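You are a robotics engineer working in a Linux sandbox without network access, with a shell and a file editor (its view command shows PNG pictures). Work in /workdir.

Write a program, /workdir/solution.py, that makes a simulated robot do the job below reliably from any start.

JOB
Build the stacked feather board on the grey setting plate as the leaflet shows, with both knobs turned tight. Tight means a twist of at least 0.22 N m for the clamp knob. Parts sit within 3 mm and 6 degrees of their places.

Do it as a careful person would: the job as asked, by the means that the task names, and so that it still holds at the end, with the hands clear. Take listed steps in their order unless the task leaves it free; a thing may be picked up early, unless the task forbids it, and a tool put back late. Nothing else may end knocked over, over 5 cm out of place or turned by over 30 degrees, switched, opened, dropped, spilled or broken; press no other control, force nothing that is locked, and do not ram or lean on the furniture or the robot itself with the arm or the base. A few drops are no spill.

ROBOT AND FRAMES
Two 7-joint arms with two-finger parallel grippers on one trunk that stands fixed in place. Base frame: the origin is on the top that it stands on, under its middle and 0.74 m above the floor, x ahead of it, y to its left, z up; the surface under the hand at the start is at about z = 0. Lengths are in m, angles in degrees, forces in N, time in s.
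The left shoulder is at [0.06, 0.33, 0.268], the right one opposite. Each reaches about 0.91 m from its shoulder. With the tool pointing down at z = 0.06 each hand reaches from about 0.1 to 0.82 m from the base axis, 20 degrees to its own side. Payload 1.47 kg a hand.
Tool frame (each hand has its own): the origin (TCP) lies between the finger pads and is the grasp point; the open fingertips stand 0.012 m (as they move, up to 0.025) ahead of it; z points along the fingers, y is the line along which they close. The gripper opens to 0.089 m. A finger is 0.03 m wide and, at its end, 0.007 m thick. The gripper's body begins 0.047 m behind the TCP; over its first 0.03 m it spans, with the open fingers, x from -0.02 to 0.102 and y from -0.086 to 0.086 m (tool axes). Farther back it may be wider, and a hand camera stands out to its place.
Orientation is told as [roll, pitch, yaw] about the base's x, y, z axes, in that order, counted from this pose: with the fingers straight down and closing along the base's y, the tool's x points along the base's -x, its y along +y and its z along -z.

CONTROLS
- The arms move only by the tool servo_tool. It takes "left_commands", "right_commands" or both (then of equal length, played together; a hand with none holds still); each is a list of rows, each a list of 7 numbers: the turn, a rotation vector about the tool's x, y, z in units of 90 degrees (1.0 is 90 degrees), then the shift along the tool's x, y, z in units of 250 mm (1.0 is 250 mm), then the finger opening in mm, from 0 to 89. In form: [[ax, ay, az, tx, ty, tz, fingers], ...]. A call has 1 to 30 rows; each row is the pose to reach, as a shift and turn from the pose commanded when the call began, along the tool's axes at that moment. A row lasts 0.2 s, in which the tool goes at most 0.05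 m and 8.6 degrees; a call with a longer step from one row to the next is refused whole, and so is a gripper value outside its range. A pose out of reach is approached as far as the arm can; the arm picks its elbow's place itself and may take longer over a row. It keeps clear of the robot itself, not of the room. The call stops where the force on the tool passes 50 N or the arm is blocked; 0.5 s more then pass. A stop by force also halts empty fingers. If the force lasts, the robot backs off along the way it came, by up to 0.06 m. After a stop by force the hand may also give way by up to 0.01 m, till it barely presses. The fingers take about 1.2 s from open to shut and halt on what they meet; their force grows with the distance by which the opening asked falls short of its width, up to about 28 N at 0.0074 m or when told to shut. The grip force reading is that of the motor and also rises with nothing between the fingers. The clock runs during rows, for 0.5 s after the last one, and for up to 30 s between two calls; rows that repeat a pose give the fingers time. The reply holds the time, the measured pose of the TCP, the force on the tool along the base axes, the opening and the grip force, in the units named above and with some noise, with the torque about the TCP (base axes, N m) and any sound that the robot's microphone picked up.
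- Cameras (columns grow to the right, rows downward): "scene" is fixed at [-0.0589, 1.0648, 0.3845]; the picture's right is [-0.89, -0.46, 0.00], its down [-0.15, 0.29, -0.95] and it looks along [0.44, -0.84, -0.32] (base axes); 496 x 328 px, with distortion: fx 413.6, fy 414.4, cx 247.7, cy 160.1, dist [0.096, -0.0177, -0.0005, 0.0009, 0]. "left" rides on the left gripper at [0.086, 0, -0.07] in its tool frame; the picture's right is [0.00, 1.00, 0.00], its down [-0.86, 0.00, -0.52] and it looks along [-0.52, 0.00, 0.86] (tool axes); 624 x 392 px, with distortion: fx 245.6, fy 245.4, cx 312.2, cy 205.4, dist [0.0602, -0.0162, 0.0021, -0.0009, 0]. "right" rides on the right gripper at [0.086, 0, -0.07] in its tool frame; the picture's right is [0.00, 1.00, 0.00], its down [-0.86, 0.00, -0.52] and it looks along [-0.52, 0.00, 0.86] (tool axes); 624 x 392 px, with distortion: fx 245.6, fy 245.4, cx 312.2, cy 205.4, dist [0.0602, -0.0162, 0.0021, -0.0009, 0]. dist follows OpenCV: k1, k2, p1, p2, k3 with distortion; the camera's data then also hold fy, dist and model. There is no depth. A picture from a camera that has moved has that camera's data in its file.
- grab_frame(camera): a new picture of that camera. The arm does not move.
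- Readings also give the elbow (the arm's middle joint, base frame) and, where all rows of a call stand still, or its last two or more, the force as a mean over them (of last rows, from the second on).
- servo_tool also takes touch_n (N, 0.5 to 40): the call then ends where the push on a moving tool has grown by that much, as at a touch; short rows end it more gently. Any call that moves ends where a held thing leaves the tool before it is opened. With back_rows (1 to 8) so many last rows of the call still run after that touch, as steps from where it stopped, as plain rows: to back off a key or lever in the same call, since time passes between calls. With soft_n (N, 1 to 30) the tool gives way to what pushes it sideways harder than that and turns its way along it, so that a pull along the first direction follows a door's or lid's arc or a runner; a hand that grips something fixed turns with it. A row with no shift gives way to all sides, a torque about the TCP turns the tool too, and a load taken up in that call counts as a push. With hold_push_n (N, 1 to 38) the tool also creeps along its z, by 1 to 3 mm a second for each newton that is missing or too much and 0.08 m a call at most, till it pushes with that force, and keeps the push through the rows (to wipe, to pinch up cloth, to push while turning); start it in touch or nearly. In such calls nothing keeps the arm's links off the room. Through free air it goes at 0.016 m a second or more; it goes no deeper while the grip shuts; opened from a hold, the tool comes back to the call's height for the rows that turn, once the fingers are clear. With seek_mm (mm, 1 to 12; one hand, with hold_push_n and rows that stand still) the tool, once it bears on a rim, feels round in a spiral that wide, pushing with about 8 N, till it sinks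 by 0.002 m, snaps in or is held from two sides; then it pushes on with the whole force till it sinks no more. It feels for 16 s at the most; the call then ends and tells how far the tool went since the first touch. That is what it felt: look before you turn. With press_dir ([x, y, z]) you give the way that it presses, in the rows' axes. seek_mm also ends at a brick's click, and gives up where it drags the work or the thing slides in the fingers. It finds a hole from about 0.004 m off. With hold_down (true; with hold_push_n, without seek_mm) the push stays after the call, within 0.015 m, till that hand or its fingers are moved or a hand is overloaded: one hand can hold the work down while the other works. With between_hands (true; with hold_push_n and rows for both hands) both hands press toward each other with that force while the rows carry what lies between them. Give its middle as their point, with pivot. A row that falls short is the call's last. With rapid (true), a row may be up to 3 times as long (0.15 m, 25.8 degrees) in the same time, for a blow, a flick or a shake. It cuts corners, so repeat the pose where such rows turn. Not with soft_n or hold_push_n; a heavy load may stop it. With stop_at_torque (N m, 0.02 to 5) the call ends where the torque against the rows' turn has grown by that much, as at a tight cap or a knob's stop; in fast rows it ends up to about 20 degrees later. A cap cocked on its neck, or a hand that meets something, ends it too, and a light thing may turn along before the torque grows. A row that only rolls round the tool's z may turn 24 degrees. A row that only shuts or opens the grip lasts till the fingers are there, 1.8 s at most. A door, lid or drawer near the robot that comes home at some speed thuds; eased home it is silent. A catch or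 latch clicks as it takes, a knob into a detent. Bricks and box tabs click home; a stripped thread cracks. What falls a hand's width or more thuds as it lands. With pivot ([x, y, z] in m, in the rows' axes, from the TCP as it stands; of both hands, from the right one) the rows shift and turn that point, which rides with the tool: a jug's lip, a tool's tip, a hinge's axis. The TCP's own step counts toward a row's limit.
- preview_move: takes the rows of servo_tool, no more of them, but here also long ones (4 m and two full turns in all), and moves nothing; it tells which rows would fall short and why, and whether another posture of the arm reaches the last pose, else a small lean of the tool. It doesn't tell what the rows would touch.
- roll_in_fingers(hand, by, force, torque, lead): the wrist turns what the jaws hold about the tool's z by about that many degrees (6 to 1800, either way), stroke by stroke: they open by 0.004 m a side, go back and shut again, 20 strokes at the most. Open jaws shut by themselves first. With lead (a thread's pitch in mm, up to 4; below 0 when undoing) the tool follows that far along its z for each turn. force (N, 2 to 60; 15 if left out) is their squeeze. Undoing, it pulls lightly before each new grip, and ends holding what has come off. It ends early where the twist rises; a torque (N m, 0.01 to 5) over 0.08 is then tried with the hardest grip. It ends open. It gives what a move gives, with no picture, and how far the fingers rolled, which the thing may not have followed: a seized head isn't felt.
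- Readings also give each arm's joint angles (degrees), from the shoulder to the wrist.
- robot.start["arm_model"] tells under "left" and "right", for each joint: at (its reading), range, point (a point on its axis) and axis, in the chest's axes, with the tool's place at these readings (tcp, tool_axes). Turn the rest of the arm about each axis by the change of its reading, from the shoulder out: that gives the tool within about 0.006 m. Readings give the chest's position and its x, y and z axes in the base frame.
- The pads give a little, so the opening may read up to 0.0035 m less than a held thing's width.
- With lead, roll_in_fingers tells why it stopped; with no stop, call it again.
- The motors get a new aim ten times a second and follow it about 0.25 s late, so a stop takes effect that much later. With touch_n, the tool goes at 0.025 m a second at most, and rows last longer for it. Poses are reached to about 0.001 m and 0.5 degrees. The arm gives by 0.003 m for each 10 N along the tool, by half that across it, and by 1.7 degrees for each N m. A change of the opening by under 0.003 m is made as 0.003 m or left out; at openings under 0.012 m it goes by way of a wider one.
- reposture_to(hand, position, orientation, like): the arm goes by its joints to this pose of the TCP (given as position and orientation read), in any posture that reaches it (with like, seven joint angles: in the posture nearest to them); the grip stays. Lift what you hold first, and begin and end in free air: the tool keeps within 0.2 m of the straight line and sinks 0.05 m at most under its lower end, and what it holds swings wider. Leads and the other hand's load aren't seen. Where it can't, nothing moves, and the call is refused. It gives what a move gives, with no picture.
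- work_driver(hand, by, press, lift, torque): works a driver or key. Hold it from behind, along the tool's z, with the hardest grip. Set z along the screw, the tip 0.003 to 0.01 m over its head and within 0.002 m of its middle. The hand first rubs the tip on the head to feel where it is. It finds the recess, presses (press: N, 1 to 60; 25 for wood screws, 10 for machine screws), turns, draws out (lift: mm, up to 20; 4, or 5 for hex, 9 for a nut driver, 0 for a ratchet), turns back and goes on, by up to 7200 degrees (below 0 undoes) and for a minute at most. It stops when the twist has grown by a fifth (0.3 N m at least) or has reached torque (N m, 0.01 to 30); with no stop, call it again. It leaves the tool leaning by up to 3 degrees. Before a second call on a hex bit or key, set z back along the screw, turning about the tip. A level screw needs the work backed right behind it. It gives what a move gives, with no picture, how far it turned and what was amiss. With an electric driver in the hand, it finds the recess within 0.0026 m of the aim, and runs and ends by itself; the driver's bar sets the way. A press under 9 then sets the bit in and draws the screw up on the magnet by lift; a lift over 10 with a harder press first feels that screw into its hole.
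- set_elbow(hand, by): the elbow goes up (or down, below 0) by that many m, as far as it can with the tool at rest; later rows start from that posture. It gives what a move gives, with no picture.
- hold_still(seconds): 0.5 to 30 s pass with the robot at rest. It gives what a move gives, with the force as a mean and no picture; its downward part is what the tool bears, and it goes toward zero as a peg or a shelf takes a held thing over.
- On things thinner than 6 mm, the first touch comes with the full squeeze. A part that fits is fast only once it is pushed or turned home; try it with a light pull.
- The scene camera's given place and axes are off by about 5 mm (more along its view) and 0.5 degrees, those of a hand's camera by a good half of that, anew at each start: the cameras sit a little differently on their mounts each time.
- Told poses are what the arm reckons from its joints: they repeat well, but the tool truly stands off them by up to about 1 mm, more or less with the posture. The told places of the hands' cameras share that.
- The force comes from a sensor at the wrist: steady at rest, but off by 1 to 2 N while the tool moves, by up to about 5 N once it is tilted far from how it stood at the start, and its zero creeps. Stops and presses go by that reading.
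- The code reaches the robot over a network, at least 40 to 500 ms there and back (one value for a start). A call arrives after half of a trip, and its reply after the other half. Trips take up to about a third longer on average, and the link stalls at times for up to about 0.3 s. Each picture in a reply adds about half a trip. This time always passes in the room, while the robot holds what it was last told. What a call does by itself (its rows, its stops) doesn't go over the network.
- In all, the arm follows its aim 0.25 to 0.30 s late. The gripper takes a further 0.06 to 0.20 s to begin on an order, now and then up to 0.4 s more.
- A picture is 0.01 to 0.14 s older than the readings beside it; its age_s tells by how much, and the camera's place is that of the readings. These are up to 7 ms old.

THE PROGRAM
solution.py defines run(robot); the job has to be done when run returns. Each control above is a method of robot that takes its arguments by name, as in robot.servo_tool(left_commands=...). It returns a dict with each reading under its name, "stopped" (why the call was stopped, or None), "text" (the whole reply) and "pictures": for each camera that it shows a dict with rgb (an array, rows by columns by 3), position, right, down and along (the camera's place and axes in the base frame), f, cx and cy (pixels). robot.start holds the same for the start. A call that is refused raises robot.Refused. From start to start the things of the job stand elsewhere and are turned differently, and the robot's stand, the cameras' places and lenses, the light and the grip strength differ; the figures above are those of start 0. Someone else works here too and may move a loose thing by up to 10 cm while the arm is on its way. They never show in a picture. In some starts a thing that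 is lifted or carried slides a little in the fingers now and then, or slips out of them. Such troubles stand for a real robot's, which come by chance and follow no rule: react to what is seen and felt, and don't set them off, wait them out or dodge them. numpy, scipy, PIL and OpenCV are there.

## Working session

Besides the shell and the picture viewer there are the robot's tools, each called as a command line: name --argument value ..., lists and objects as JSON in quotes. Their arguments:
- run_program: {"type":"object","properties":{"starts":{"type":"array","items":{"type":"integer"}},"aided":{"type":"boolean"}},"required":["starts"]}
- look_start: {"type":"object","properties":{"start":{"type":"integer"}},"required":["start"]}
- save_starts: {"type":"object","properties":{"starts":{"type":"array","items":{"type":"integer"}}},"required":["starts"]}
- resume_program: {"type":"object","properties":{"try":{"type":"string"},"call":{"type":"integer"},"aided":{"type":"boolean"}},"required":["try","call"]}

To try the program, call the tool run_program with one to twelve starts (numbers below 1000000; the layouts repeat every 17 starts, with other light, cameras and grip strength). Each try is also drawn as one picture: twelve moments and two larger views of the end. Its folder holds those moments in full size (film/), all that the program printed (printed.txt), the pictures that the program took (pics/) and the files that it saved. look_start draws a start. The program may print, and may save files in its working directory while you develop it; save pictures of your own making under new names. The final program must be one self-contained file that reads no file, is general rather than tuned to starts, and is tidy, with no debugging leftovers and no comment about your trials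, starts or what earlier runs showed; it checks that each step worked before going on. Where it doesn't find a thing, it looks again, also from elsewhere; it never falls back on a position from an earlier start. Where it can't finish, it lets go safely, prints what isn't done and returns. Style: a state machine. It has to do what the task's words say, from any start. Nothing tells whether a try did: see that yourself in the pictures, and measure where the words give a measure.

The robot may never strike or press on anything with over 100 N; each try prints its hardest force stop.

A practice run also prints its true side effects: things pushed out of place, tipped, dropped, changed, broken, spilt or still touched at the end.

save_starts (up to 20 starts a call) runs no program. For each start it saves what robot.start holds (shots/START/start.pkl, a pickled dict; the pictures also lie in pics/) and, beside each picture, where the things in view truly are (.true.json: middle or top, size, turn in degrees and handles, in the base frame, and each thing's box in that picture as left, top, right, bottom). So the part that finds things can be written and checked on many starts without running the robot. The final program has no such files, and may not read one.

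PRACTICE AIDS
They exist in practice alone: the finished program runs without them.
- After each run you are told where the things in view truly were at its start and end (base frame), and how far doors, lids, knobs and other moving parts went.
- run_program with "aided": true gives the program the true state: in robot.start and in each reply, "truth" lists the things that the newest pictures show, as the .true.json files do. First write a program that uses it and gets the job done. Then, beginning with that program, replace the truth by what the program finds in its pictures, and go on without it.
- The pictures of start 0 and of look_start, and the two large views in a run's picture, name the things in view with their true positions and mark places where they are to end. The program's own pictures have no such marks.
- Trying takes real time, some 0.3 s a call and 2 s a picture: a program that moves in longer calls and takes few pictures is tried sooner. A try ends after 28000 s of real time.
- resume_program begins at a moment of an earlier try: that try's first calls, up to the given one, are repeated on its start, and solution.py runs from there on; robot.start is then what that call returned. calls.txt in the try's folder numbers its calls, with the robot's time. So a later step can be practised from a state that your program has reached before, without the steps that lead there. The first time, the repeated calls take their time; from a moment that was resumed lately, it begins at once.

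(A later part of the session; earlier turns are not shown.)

View /workdir/v/a.png

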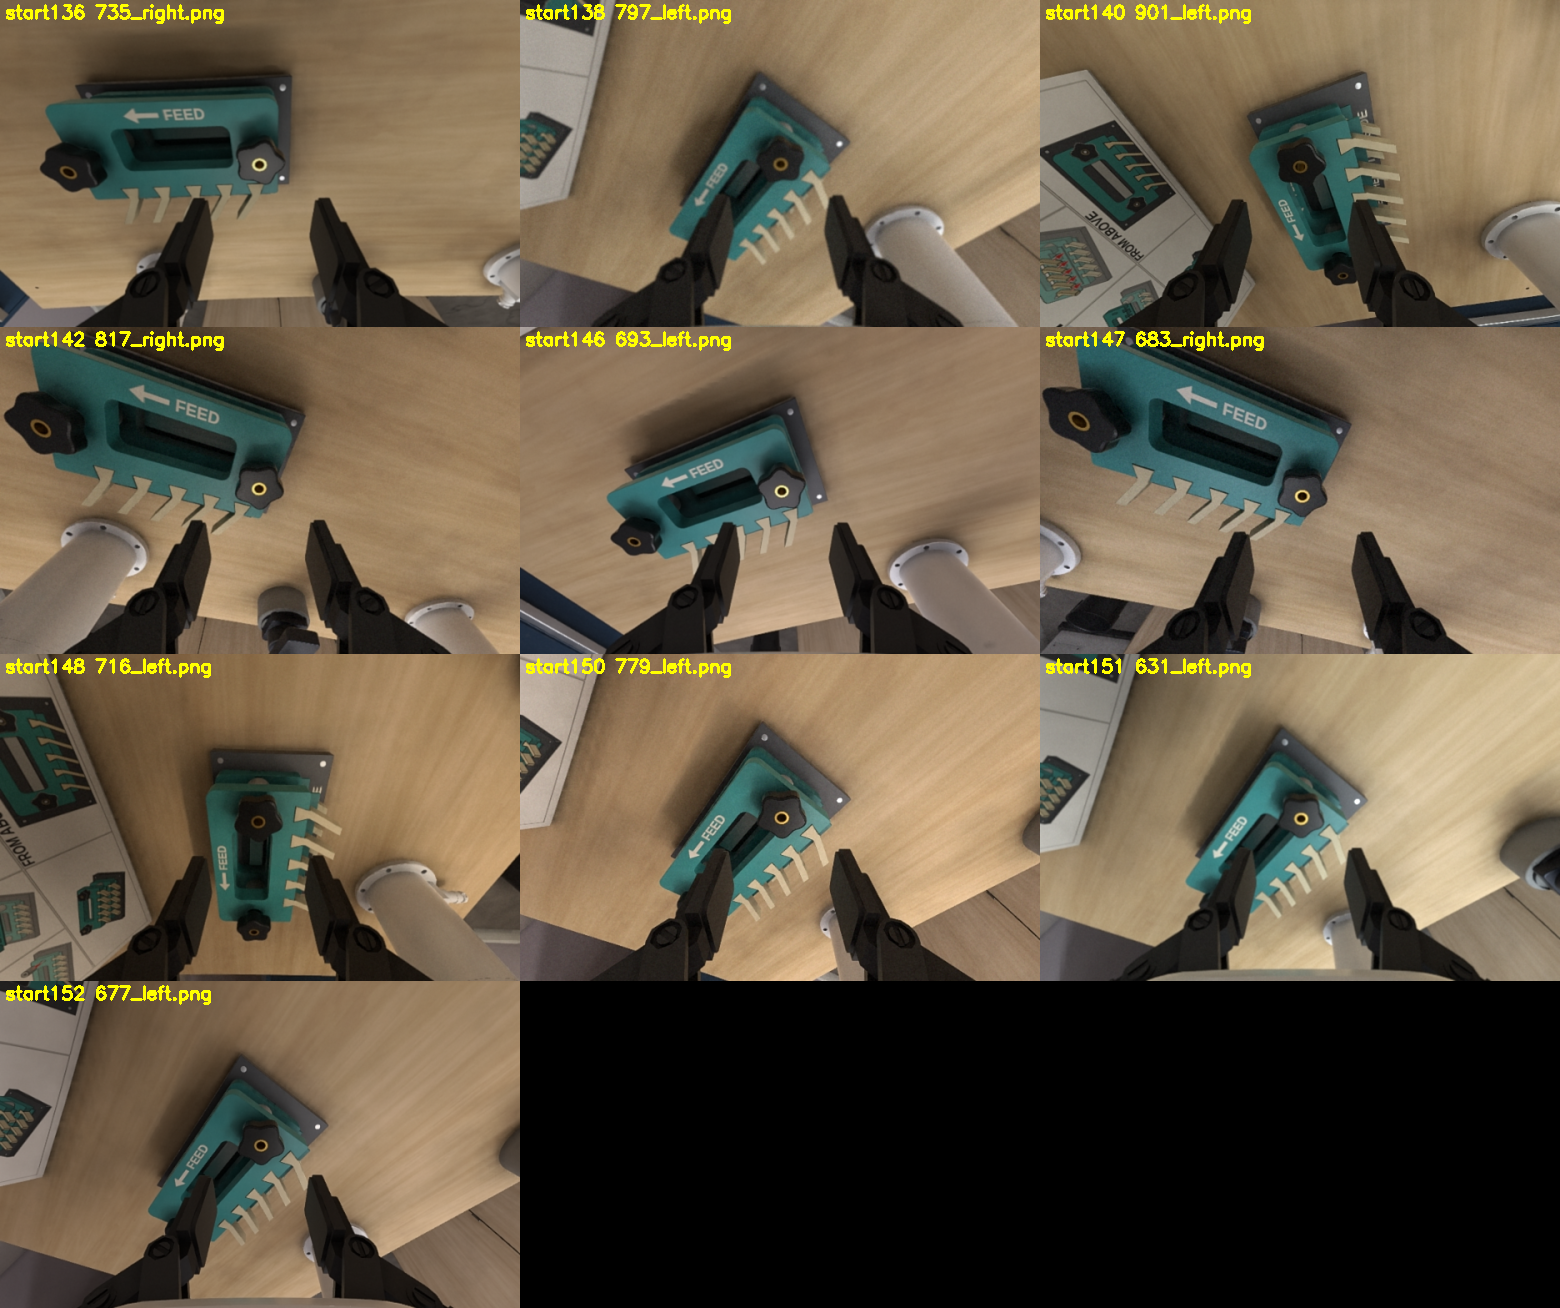

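```bash
cd /workdir; for s in 140 146 138; do echo == $s; ls runs/057_start$s; tail -25 runs/057_start$s/printed.txt; done; cat dev/strip.py; cat dev/piclist.py
```

```text
== 140
calls.txt
film
film.png
pics
printed.txt
solution.py
take: the left hand was stopped (stopped in row 7 (left hand): the held thing left the tool; the commanded pose is now the measured one)
take: the left hand was stopped (stopped in row 7 (left hand): the held thing left the tool; the commanded pose is now the measured one)
line_up: the feather has slid in the fingers
approach: the left arm has no clear route
approach: the feather is not where it was
approach: the right arm has no clear route
take: the left hand was stopped (stopped in row 6 (left hand): the held thing left the tool; the commanded pose is now the measured one)
The feather board is built.
== 146
calls.txt
film
film.png
pics
printed.txt
solution.py
take: the feather is out of reach this way
The feather board is built.
== 138
calls.txt
film
film.png
pics
printed.txt
solution.py
take: the left hand was stopped (stopped in row 4 (left hand): the held thing left the tool; the commanded pose is now the measured one)
line_up: the body has slid in the fingers
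The feather board is built.
import sys,cv2,numpy as np,glob
run=sys.argv[1]; n=int(sys.argv[2]); k=float(sys.argv[3])
ims=[]
for c in sys.argv[4:]:
    f=glob.glob(f'/workdir/runs/{run}/pics/{int(c):03d}_*.png')[0]
    im=cv2.imread(f)[::-1,::-1]; im=np.ascontiguousarray(cv2.resize((255*(im/255)**0.8).astype(np.uint8),None,fx=k,fy=k,interpolation=cv2.INTER_AREA if k<1 else cv2.INTER_CUBIC))
    cv2.putText(im,f.split('/')[-1][:-4],(5,15),0,0.5,(255,255,255)); ims.append(im)
while len(ims)%n: ims.append(ims[0]*0)
cv2.imwrite('/workdir/v/a.png',np.vstack([np.hstack(ims[i:i+n]) for i in range(0,len(ims),n)]))
exec(open('/workdir/dev/lib.py').read())
run=sys.argv[1]; a,b=int(sys.argv[2]),int(sys.argv[3])
calls={int(l.split()[0]):l.split()[1] for l in open(f'/workdir/runs/{run}/calls.txt')}
o=[]
for f in sorted(glob.glob(f'/workdir/runs/{run}/pics/*_[lr]*.json'),key=lambda f:int(f.split('/')[-1].split('_')[0])):
    n=int(f.split('/')[-1].split('_')[0])
    if a<=n<=b:
        p=json.load(open(f)); T=camera_frame(p)@inv(CAM); o.append(f"{n}{f.split('_')[-1][0]} t{calls.get(n)} {(T[:3,3]*1000).round().astype(int).tolist()} {yaw_of(T@DOWN):.0f}")
print(' | '.join(o))
```

```bash
cd /workdir; for s in 140 146 138; do echo == $s; ls runs/057_start$s/film; done; python - <<'E'
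import cv2
for s in (140,146,138):
    im=cv2.imread(f'/workdir/runs/057_start{s}/film.png'); print(im.shape)
E
```

```text
== 140
00_0s.png
01_36s.png
02_96s.png
03_140s.png
04_225s.png
05_323s.png
06_497s.png
07_694s.png
08_857s.png
09_1008s.png
10_1243s.png
11_1442s.png
== 146
00_0s.png
01_38s.png
02_84s.png
03_127s.png
04_184s.png
05_263s.png
06_363s.png
07_508s.png
08_706s.png
09_827s.png
10_971s.png
11_1097s.png
== 138
00_0s.png
01_41s.png
02_101s.png
03_147s.png
04_230s.png
05_322s.png
06_498s.png
07_685s.png
08_844s.png
09_989s.png
10_1215s.png
11_1423s.png
(1000, 1280, 3)
(1000, 1280, 3)
(1000, 1280, 3)
```

View /workdir/runs/057_start140/film.png

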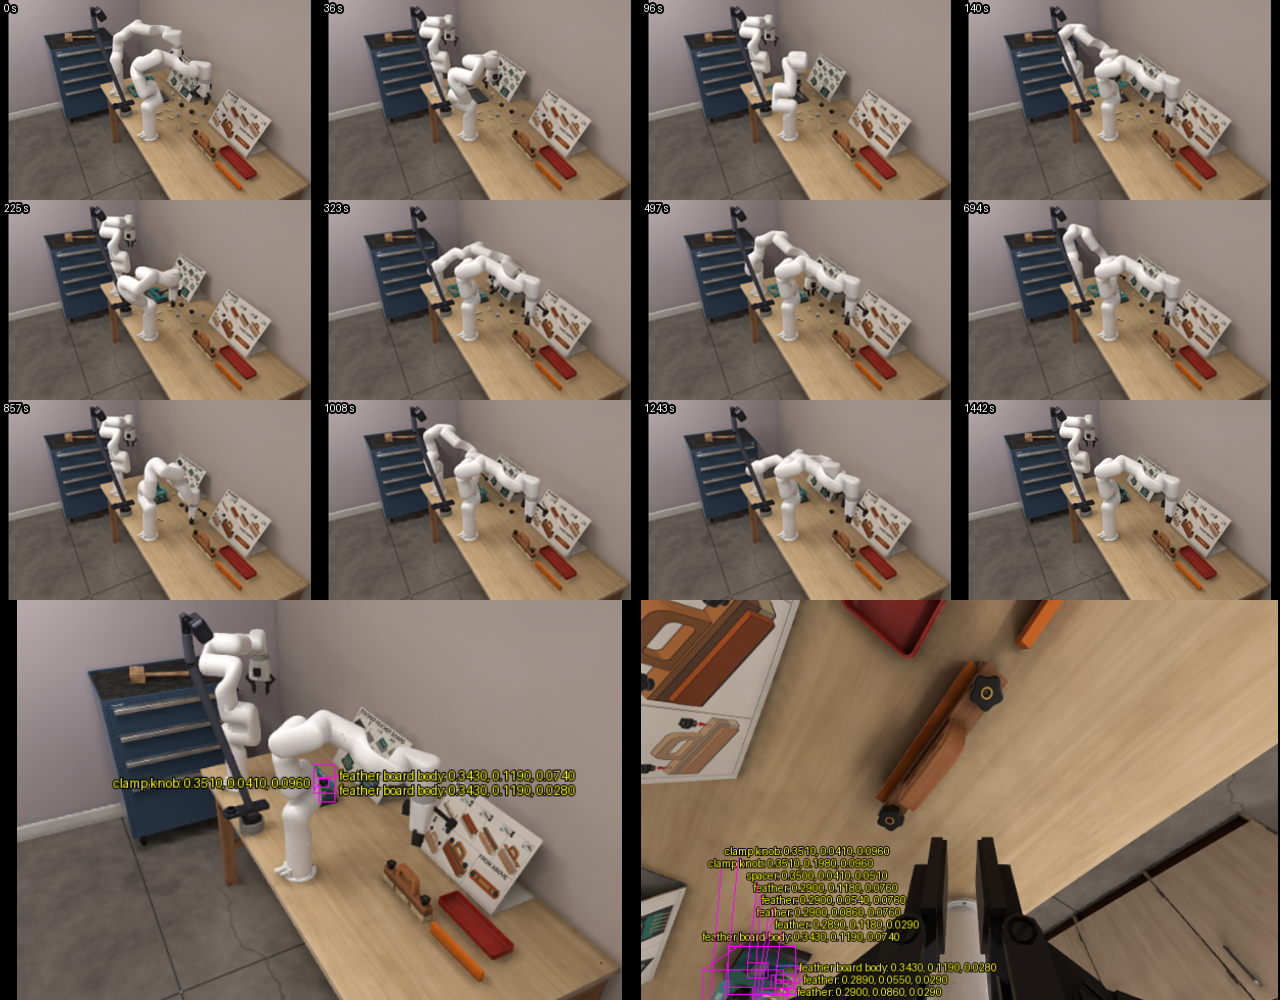

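```bash
cd /workdir; for s in 140 146 138; do echo == $s; python dev/piclist.py 057_start$s 250 1000 | fold -w 4000; done
```

```text
== 140
251l t420.7 [276, 188, 169] 150 | 255l t429.3 [468, 157, 170] -120 | 259l t438.2 [467, 155, 56] -120 | 266l t448.8 [277, 157, 75] 150 | 281l t473.4 [277, 156, 170] 150 | 285l t481.0 [487, -35, 169] -122 | 289l t486.5 [486, -37, 56] -122 | 296l t498.2 [278, 125, 75] 151 | 305l t521.9 [276, 125, 170] 151 | 309l t528.3 [503, 98, 170] 51 | 313l t536.3 [503, 98, 56] 51 | 319l t544.8 [278, 93, 75] 151 | 329l t565.9 [475, 61, 129] 52 | 334l t578.0 [259, 54, 269] -9 | 339l t582.5 [348, -119, 169] -96 | 341l t586.4 [348, -119, 169] -96 | 344l t591.5 [350, -93, 199] 5 | 346l t595.7 [350, -94, 199] 124 | 348l t599.0 [350, -92, 199] -116 | 350l t602.9 [257, -117, 127] 1 | 353l t606.5 [364, -176, 127] 121 | 355l t608.6 [361, -55, 128] -119 | 366r t627.1 [325, -116, 270] -135 | 368r t630.0 [334, -126, 200] 97 | 370r t632.4 [335, -125, 200] -143 | 372r t634.4 [335, -126, 201] -23 | 375r t639.2 [357, -174, 139] 99 | 377r t639.8 [401, -60, 139] -141 | 379r t642.5 [281, -78, 138] -22 | 386l t657.0 [346, -100, 169] 77 | 401l t675.2 [368, -76, 129] 55 | 405l t681.3 [316, -107, 170] 134 | 409l t687.5 [315, -106, 56] 134 | 416l t699.5 [278, 94, 75] 150 | 423l t706.8 [277, 93, 170] 150 | 427l t712.6 [364, -83, 169] -114 | 431l t718.7 [365, -83, 55] -114 | 437l t731.4 [278, 62, 75] 150 | 446l t745.3 [277, 60, 170] 150 | 450l t748.4 [363, -220, 169] 120 | 454l t754.1 [361, -221, 63] 120 | 460l t761.7 [350, 200, 144] 150 | 468l t773.2 [350, 198, 169] 150 | 474r t780.3 [550, -305, 170] 180 | 478r t788.9 [548, -306, 66] 180 | 484r t804.6 [352, 43, 145] -120 | 494r t820.5 [352, 43, 171] -120 | 501l t834.9 [233, 272, 169] 89 | 505l t841.3 [232, 272, 63] 89 | 511l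 t850.4 [232, 272, 170] 89 | 514l t852.3 [232, 272, 200] 41 | 516l t855.0 [232, 271, 199] 161 | 518l t857.4 [232, 272, 199] -79 | 523l t868.9 [235, 268, 169] -95 | 527l t875.5 [235, 267, 63] -95 | 540l t890.5 [258, 320, 129] 0 | 545l t897.2 [293, 352, 169] -0 | 549l t904.7 [294, 353, 59] -0 | 555l t913.4 [318, 136, 139] 90 | 563l t921.4 [318, 137, 169] 90 | 569r t932.8 [419, -343, 171] 137 | 573r t939.4 [419, -344, 58] 138 | 580r t948.7 [281, 188, 123] 150 | 592r t965.4 [280, 190, 171] 150 | 596r t973.6 [507, 97, 171] 51 | 600r t980.2 [506, 97, 57] 51 | 607r t988.7 [280, 158, 123] 150 | 615r t997.4 [280, 158, 171] 150 | 619r t1007.8 [290, -369, 171] -130 | 623r t1014.3 [290, -369, 60] -130 | 629r t1022.7 [283, 125, 126] 150 | 637r t1034.8 [282, 125, 171] 150 | 645l t1047.2 [98, -177, 169] -137 | 649l t1053.8 [96, -178, 59] -137 | 655l t1059.3 [283, 93, 125] 150 | 666l t1078.0 [281, 92, 169] 150 | 670l t1084.2 [216, -214, 169] -67 | 674l t1091.2 [216, -213, 58] -67 | 681l t1106.6 [282, 60, 125] 150 | 690l t1132.8 [281, 60, 170] 150 | 706l t1181.2 [387, 121, 169] 90 | 710l t1193.1 [460, -113, 169] -110 | 714l t1205.0 [461, -113, 61] -110 | 721l t1216.9 [350, 199, 142] -90 | 734l t1234.9 [353, 198, 123] 162 | 736l t1238.0 [352, 198, 122] -90 | 801l t1361.4 [350, 198, 190] -120 | 806l t1376.1 [486, -233, 169] -138 | 810l t1389.2 [486, -232, 62] -138 | 816l t1409.3 [351, 44, 141] -126 | 827l t1427.7 [352, 45, 141] -126 | 837l t1441.7 [351, 45, 142] -126 | 843l tNone [351, 41, 123] 126 | 845l tNone [352, 39, 122] -126 | 901l tNone [350, 41, 191] 71
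== 146
256l t406.0 [349, 649, 170] -120 | 261l t412.8 [492, 644, 170] -150 | 265l t420.0 [491, 644, 64] -150 | 271l t426.3 [349, 492, 145] -150 | 280l t437.2 [350, 492, 170] -150 | 284l t445.0 [127, 813, 169] -101 | 288l t451.7 [128, 813, 59] -101 | 295l t462.6 [316, 570, 139] -90 | 307l t481.9 [315, 569, 169] -90 | 312l t490.3 [295, 212, 170] -142 | 316l t496.9 [295, 212, 57] -142 | 323l t508.0 [275, 636, 123] 150 | 333l t525.0 [274, 637, 170] 150 | 337l t533.2 [546, 168, 170] -41 | 341l t538.7 [545, 169, 56] -41 | 348l t544.2 [275, 605, 122] 150 | 362l t569.8 [275, 605, 170] 150 | 367l t573.3 [267, 346, 170] -27 | 371l t583.5 [267, 346, 59] -27 | 383l t600.1 [305, 360, 130] 105 | 387l t605.1 [299, 353, 169] 89 | 391l t608.3 [299, 353, 57] 89 | 402l t627.4 [299, 360, 129] 90 | 407l t634.8 [300, 354, 169] -90 | 411l t639.9 [300, 355, 56] -90 | 417l t653.6 [275, 573, 122] 150 | 428l t667.5 [274, 574, 170] 150 | 432l t670.4 [163, 500, 169] -94 | 436l t676.3 [163, 502, 60] -94 | 447l t689.2 [296, 370, 130] 150 | 452l t699.1 [302, 367, 169] -30 | 456l t706.6 [301, 368, 56] -30 | 462l t711.6 [275, 542, 123] 150 | 471l t730.6 [276, 542, 170] 150 | 477l t739.4 [165, 286, 170] 24 | 480l t744.3 [165, 286, 170] 24 | 484l t748.8 [142, 265, 169] 148 | 488l t754.3 [143, 266, 57] 148 | 501l t773.5 [280, 360, 130] 90 | 506l t783.1 [306, 379, 169] -0 | 510l t787.0 [305, 381, 56] -0 | 516l t804.0 [275, 510, 122] 150 | 523l t827.1 [275, 510, 169] 150 | 533l t861.6 [386, 570, 170] -90 | 538l t875.6 [225, 143, 170] -117 | 542l t888.4 [226, 144, 62] -119 | 549l t909.7 [349, 648, 142] -18 | 556l t918.5 [349, 649, 123] -126 | 559l t921.5 [349, 649, 123] -18 | 612l t1037.5 [350, 649, 191] -161 | 616l t1050.7 [481, 413, 169] -58 | 620l t1062.7 [481, 414, 62] -56 | 626l t1080.5 [349, 492, 141] -54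 | 632l t1087.9 [350, 493, 124] -162 | 634l t1091.2 [350, 493, 123] -54 | 693l tNone [349, 491, 191] 158
== 138
250l t458.1 [410, 53, 169] -162 | 254l t462.6 [411, 53, 56] -162 | 261l t476.9 [276, 308, 75] 150 | 266l t487.9 [276, 309, 75] 150 | 276l t500.4 [276, 309, 170] 150 | 286l t522.1 [387, 369, 169] -90 | 290l t528.3 [332, -1, 170] 150 | 294l t531.8 [332, 0, 64] 150 | 301l t543.7 [350, 446, 145] -150 | 310l t559.1 [350, 447, 170] -150 | 316l t566.4 [591, 113, 169] 120 | 320l t573.5 [591, 113, 63] 120 | 332l t596.0 [458, 330, 130] 150 | 336l t600.3 [439, 340, 169] 180 | 340l t607.7 [440, 339, 64] 180 | 346l t618.6 [350, 290, 145] -180 | 354l t633.9 [351, 291, 170] 180 | 358l t638.3 [127, 529, 169] -137 | 362l t645.3 [128, 528, 63] -137 | 374l t667.9 [259, 560, 130] -0 | 378l t675.2 [280, 528, 170] -0 | 382l t683.3 [280, 527, 60] -0 | 388l t689.3 [317, 369, 139] -90 | 398l t709.5 [260, 560, 129] -0 | 402l t717.1 [280, 597, 169] 180 | 406l t723.1 [281, 596, 60] 180 | 413l t732.3 [387, 368, 140] 90 | 427l t758.4 [388, 368, 170] 90 | 433l t766.6 [191, -98, 170] -157 | 437l t770.9 [191, -98, 56] -157 | 444l t788.7 [279, 437, 123] 150 | 456l t806.2 [279, 437, 170] 150 | 460l t817.6 [549, -12, 170] -178 | 464l t825.2 [548, -12, 56] -178 | 470l t835.4 [279, 405, 122] 150 | 477l t844.4 [279, 406, 169] 150 | 483l t855.2 [70, 190, 169] 71 | 487l t863.6 [70, 191, 57] 71 | 498l t882.5 [340, 180, 130] 180 | 502l t889.9 [321, 153, 169] -90 | 507l t900.5 [321, 153, 57] -90 | 513l t909.8 [280, 373, 122] 149 | 523l t925.1 [279, 374, 170] 149 | 527l t928.7 [514, -73, 169] -35 | 532l t938.0 [515, -72, 57] -35 | 543l t960.3 [470, 302, 129] 60 | 547l t964.5 [467, 297, 170] -121 | 551l t971.9 [468, 296, 57] -121 | 558l t986.7 [279, 341, 123] 150 | 565l t998.6 [279, 341, 122] 150 | 574l t1013.1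 [278, 341, 170] 150 | 578l t1019.7 [203, 180, 169] 59 | 582l t1023.9 [202, 181, 61] 59 | 594l t1050.7 [330, 162, 130] 60 | 598l t1058.0 [328, 157, 170] -120 | 602l t1066.0 [329, 157, 56] -120 | 608l t1082.6 [278, 309, 123] 149 | 619l t1121.0 [277, 309, 170] 149 | 629l t1154.3 [387, 369, 170] -90 | 633l t1169.4 [432, -23, 169] -123 | 637l t1184.0 [432, -23, 62] -123 | 643l t1203.2 [350, 447, 142] -55 | 657l t1226.7 [353, 448, 123] -162 | 659l t1229.3 [352, 448, 123] -54 | 724l t1397.9 [351, 448, 190] -86 | 728l t1407.6 [276, 110, 170] -126 | 732l t1413.5 [278, 111, 63] -126 | 738l t1423.1 [349, 291, 143] -90 | 744l tNone [351, 291, 123] 162 | 746l tNone [351, 292, 124] -90 | 797l tNone [350, 291, 190] 125
```

```bash
cd /workdir; python - <<'E'
import cv2,glob,numpy as np
sel={140:(468,706),146:(280,533),138:(354,629)}
rows=[]
for s,ns in sel.items():
    r=[]
    for n in ns:
        f=glob.glob(f'runs/057_start{s}/pics/{n:03d}_*.png')[0]
        im=cv2.imread(f); im=(255*(im/255)**0.8).astype(np.uint8)
        im=cv2.resize(im,None,fx=1.25,fy=1.25,interpolation=cv2.INTER_CUBIC)
        cv2.putText(im,f'{s} {n}',(5,20),0,0.7,(0,255,255),2); r.append(im)
    rows.append(np.hstack(r))
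cv2.imwrite('v/a.png',np.vstack(rows))
E
```

```text
(no output)
```

View /workdir/v/a.png

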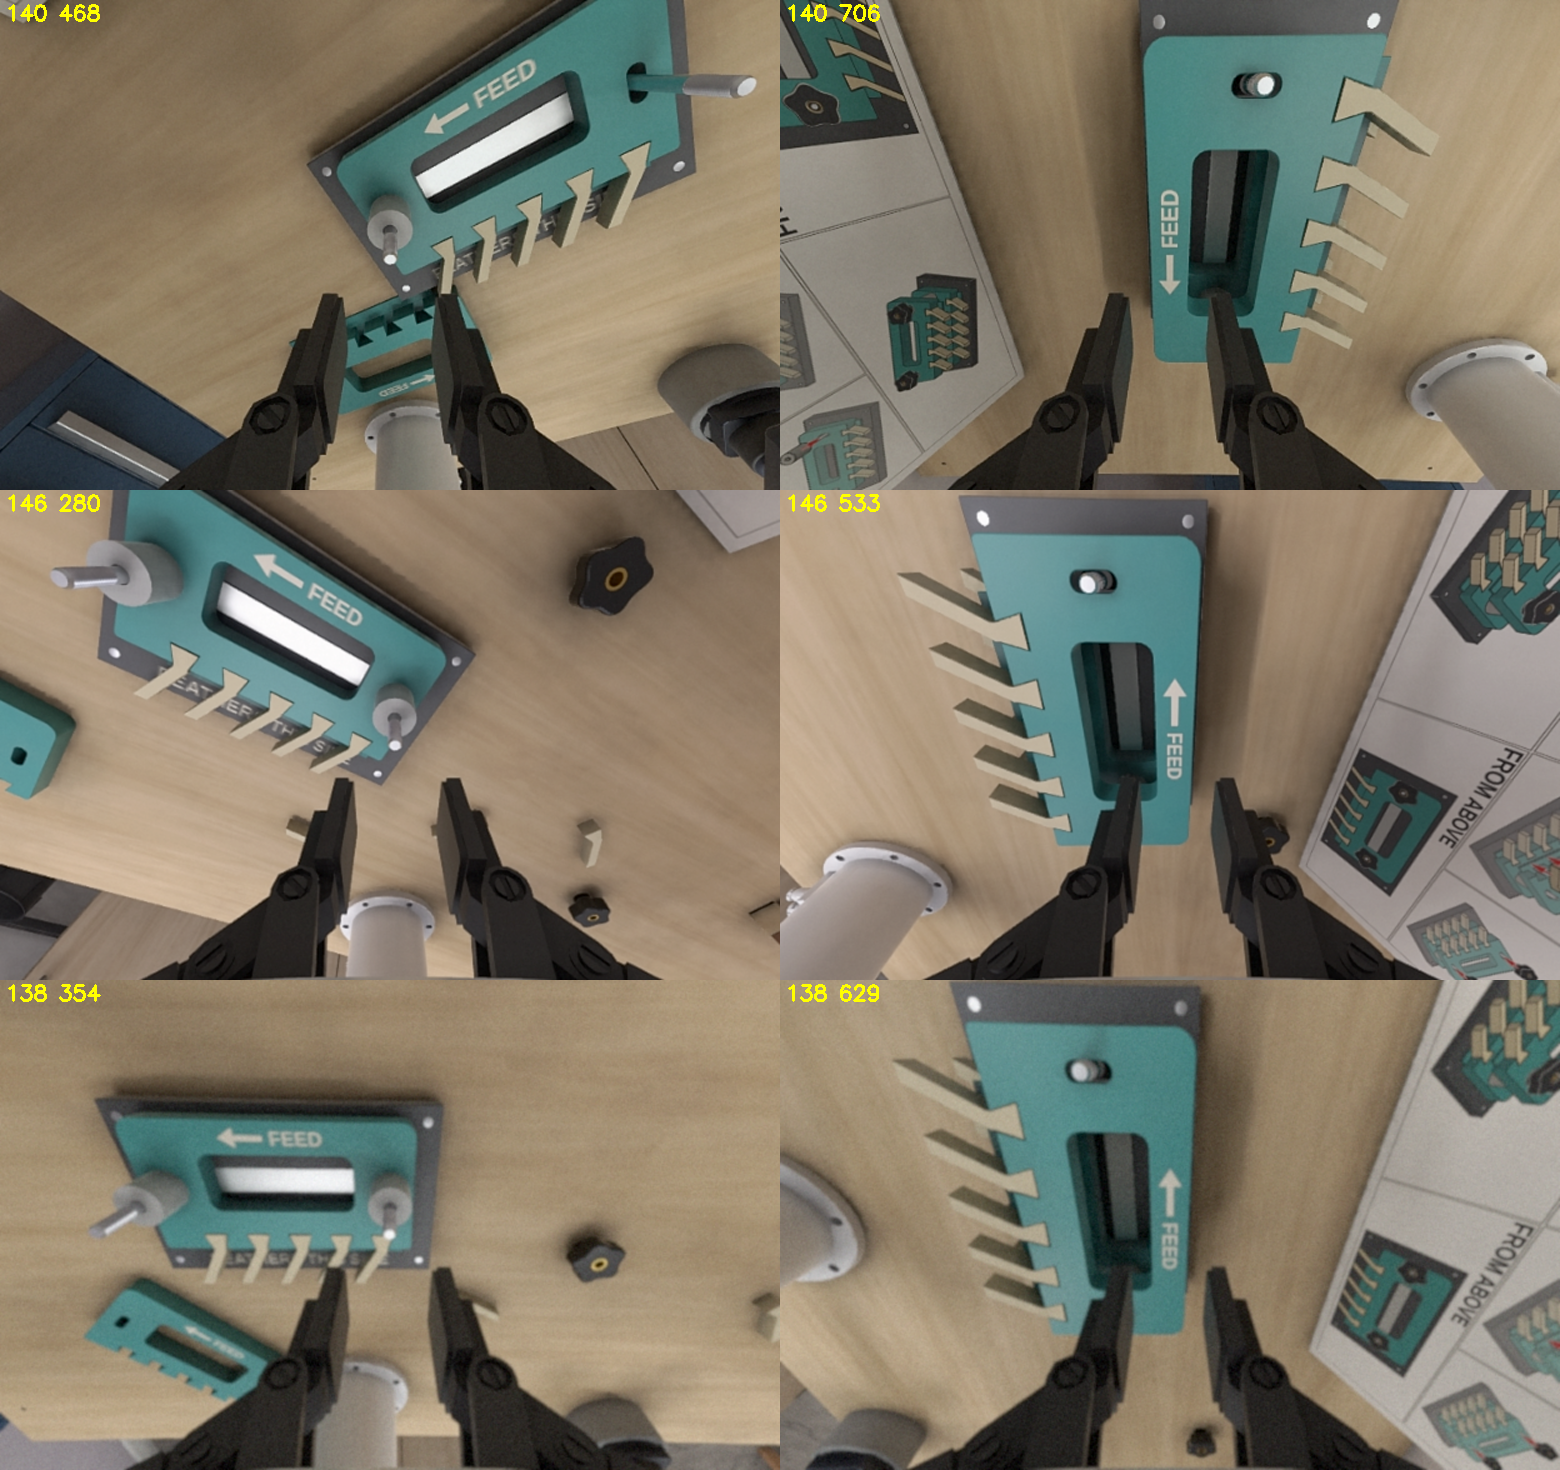

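```bash
cd /workdir; for s in 136 138 140 142 146 147 148 150 151 152; do cmp solution.py runs/057_start$s/solution.py && echo "$s same: $(tail -1 runs/057_start$s/printed.txt) | drops $(grep -c 'left the tool' runs/057_start$s/printed.txt) slid $(grep -c 'slid' runs/057_start$s/printed.txt)"; done; python -m py_compile solution.py && echo compiles; grep -nE "\bopen\(|imread|imwrite|pickle|truth|np\.load" solution.py; wc -l solution.py; for s in 142 150 136 152 148; do echo == $s; cat runs/057_start$s/printed.txt; done
```

```text
136 same: The feather board is built. | drops 0 slid 2
138 same: The feather board is built. | drops 1 slid 1
140 same: The feather board is built. | drops 3 slid 1
142 same: The feather board is built. | drops 2 slid 2
146 same: The feather board is built. | drops 0 slid 0
147 same: The feather board is built. | drops 0 slid 0
148 same: The feather board is built. | drops 0 slid 0
150 same: The feather board is built. | drops 0 slid 2
151 same: The feather board is built. | drops 0 slid 0
152 same: The feather board is built. | drops 0 slid 0
compiles
2070 solution.py
== 142
approach: the right arm could not bring the feather to its place
enter: the feather has slid in the fingers
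line_up: the feather has slid in the fingers
take: the right hand was stopped (stopped in row 6 (right hand): the held thing left the tool; the commanded pose is now the measured one)
take: the left hand was stopped (stopped in row 5 (left hand): the held thing left the tool; the commanded pose is now the measured one)
approach: the right arm could not bring the feather to its place
The feather board is built.
== 150
lower: the feather has slid in the fingers
line_up: the feather has slid in the fingers
The feather board is built.
== 136
enter: the feather has slid in the fingers
line_up: the feather has slid in the fingers
The feather board is built.
== 152
approach: the left arm has no clear route
take: the body has been moved
The feather board is built.
== 148
approach: the right arm could not bring the feather to its place
approach: the right arm could not bring the feather to its place
take: the feather is out of reach this way
The feather board is built.
```

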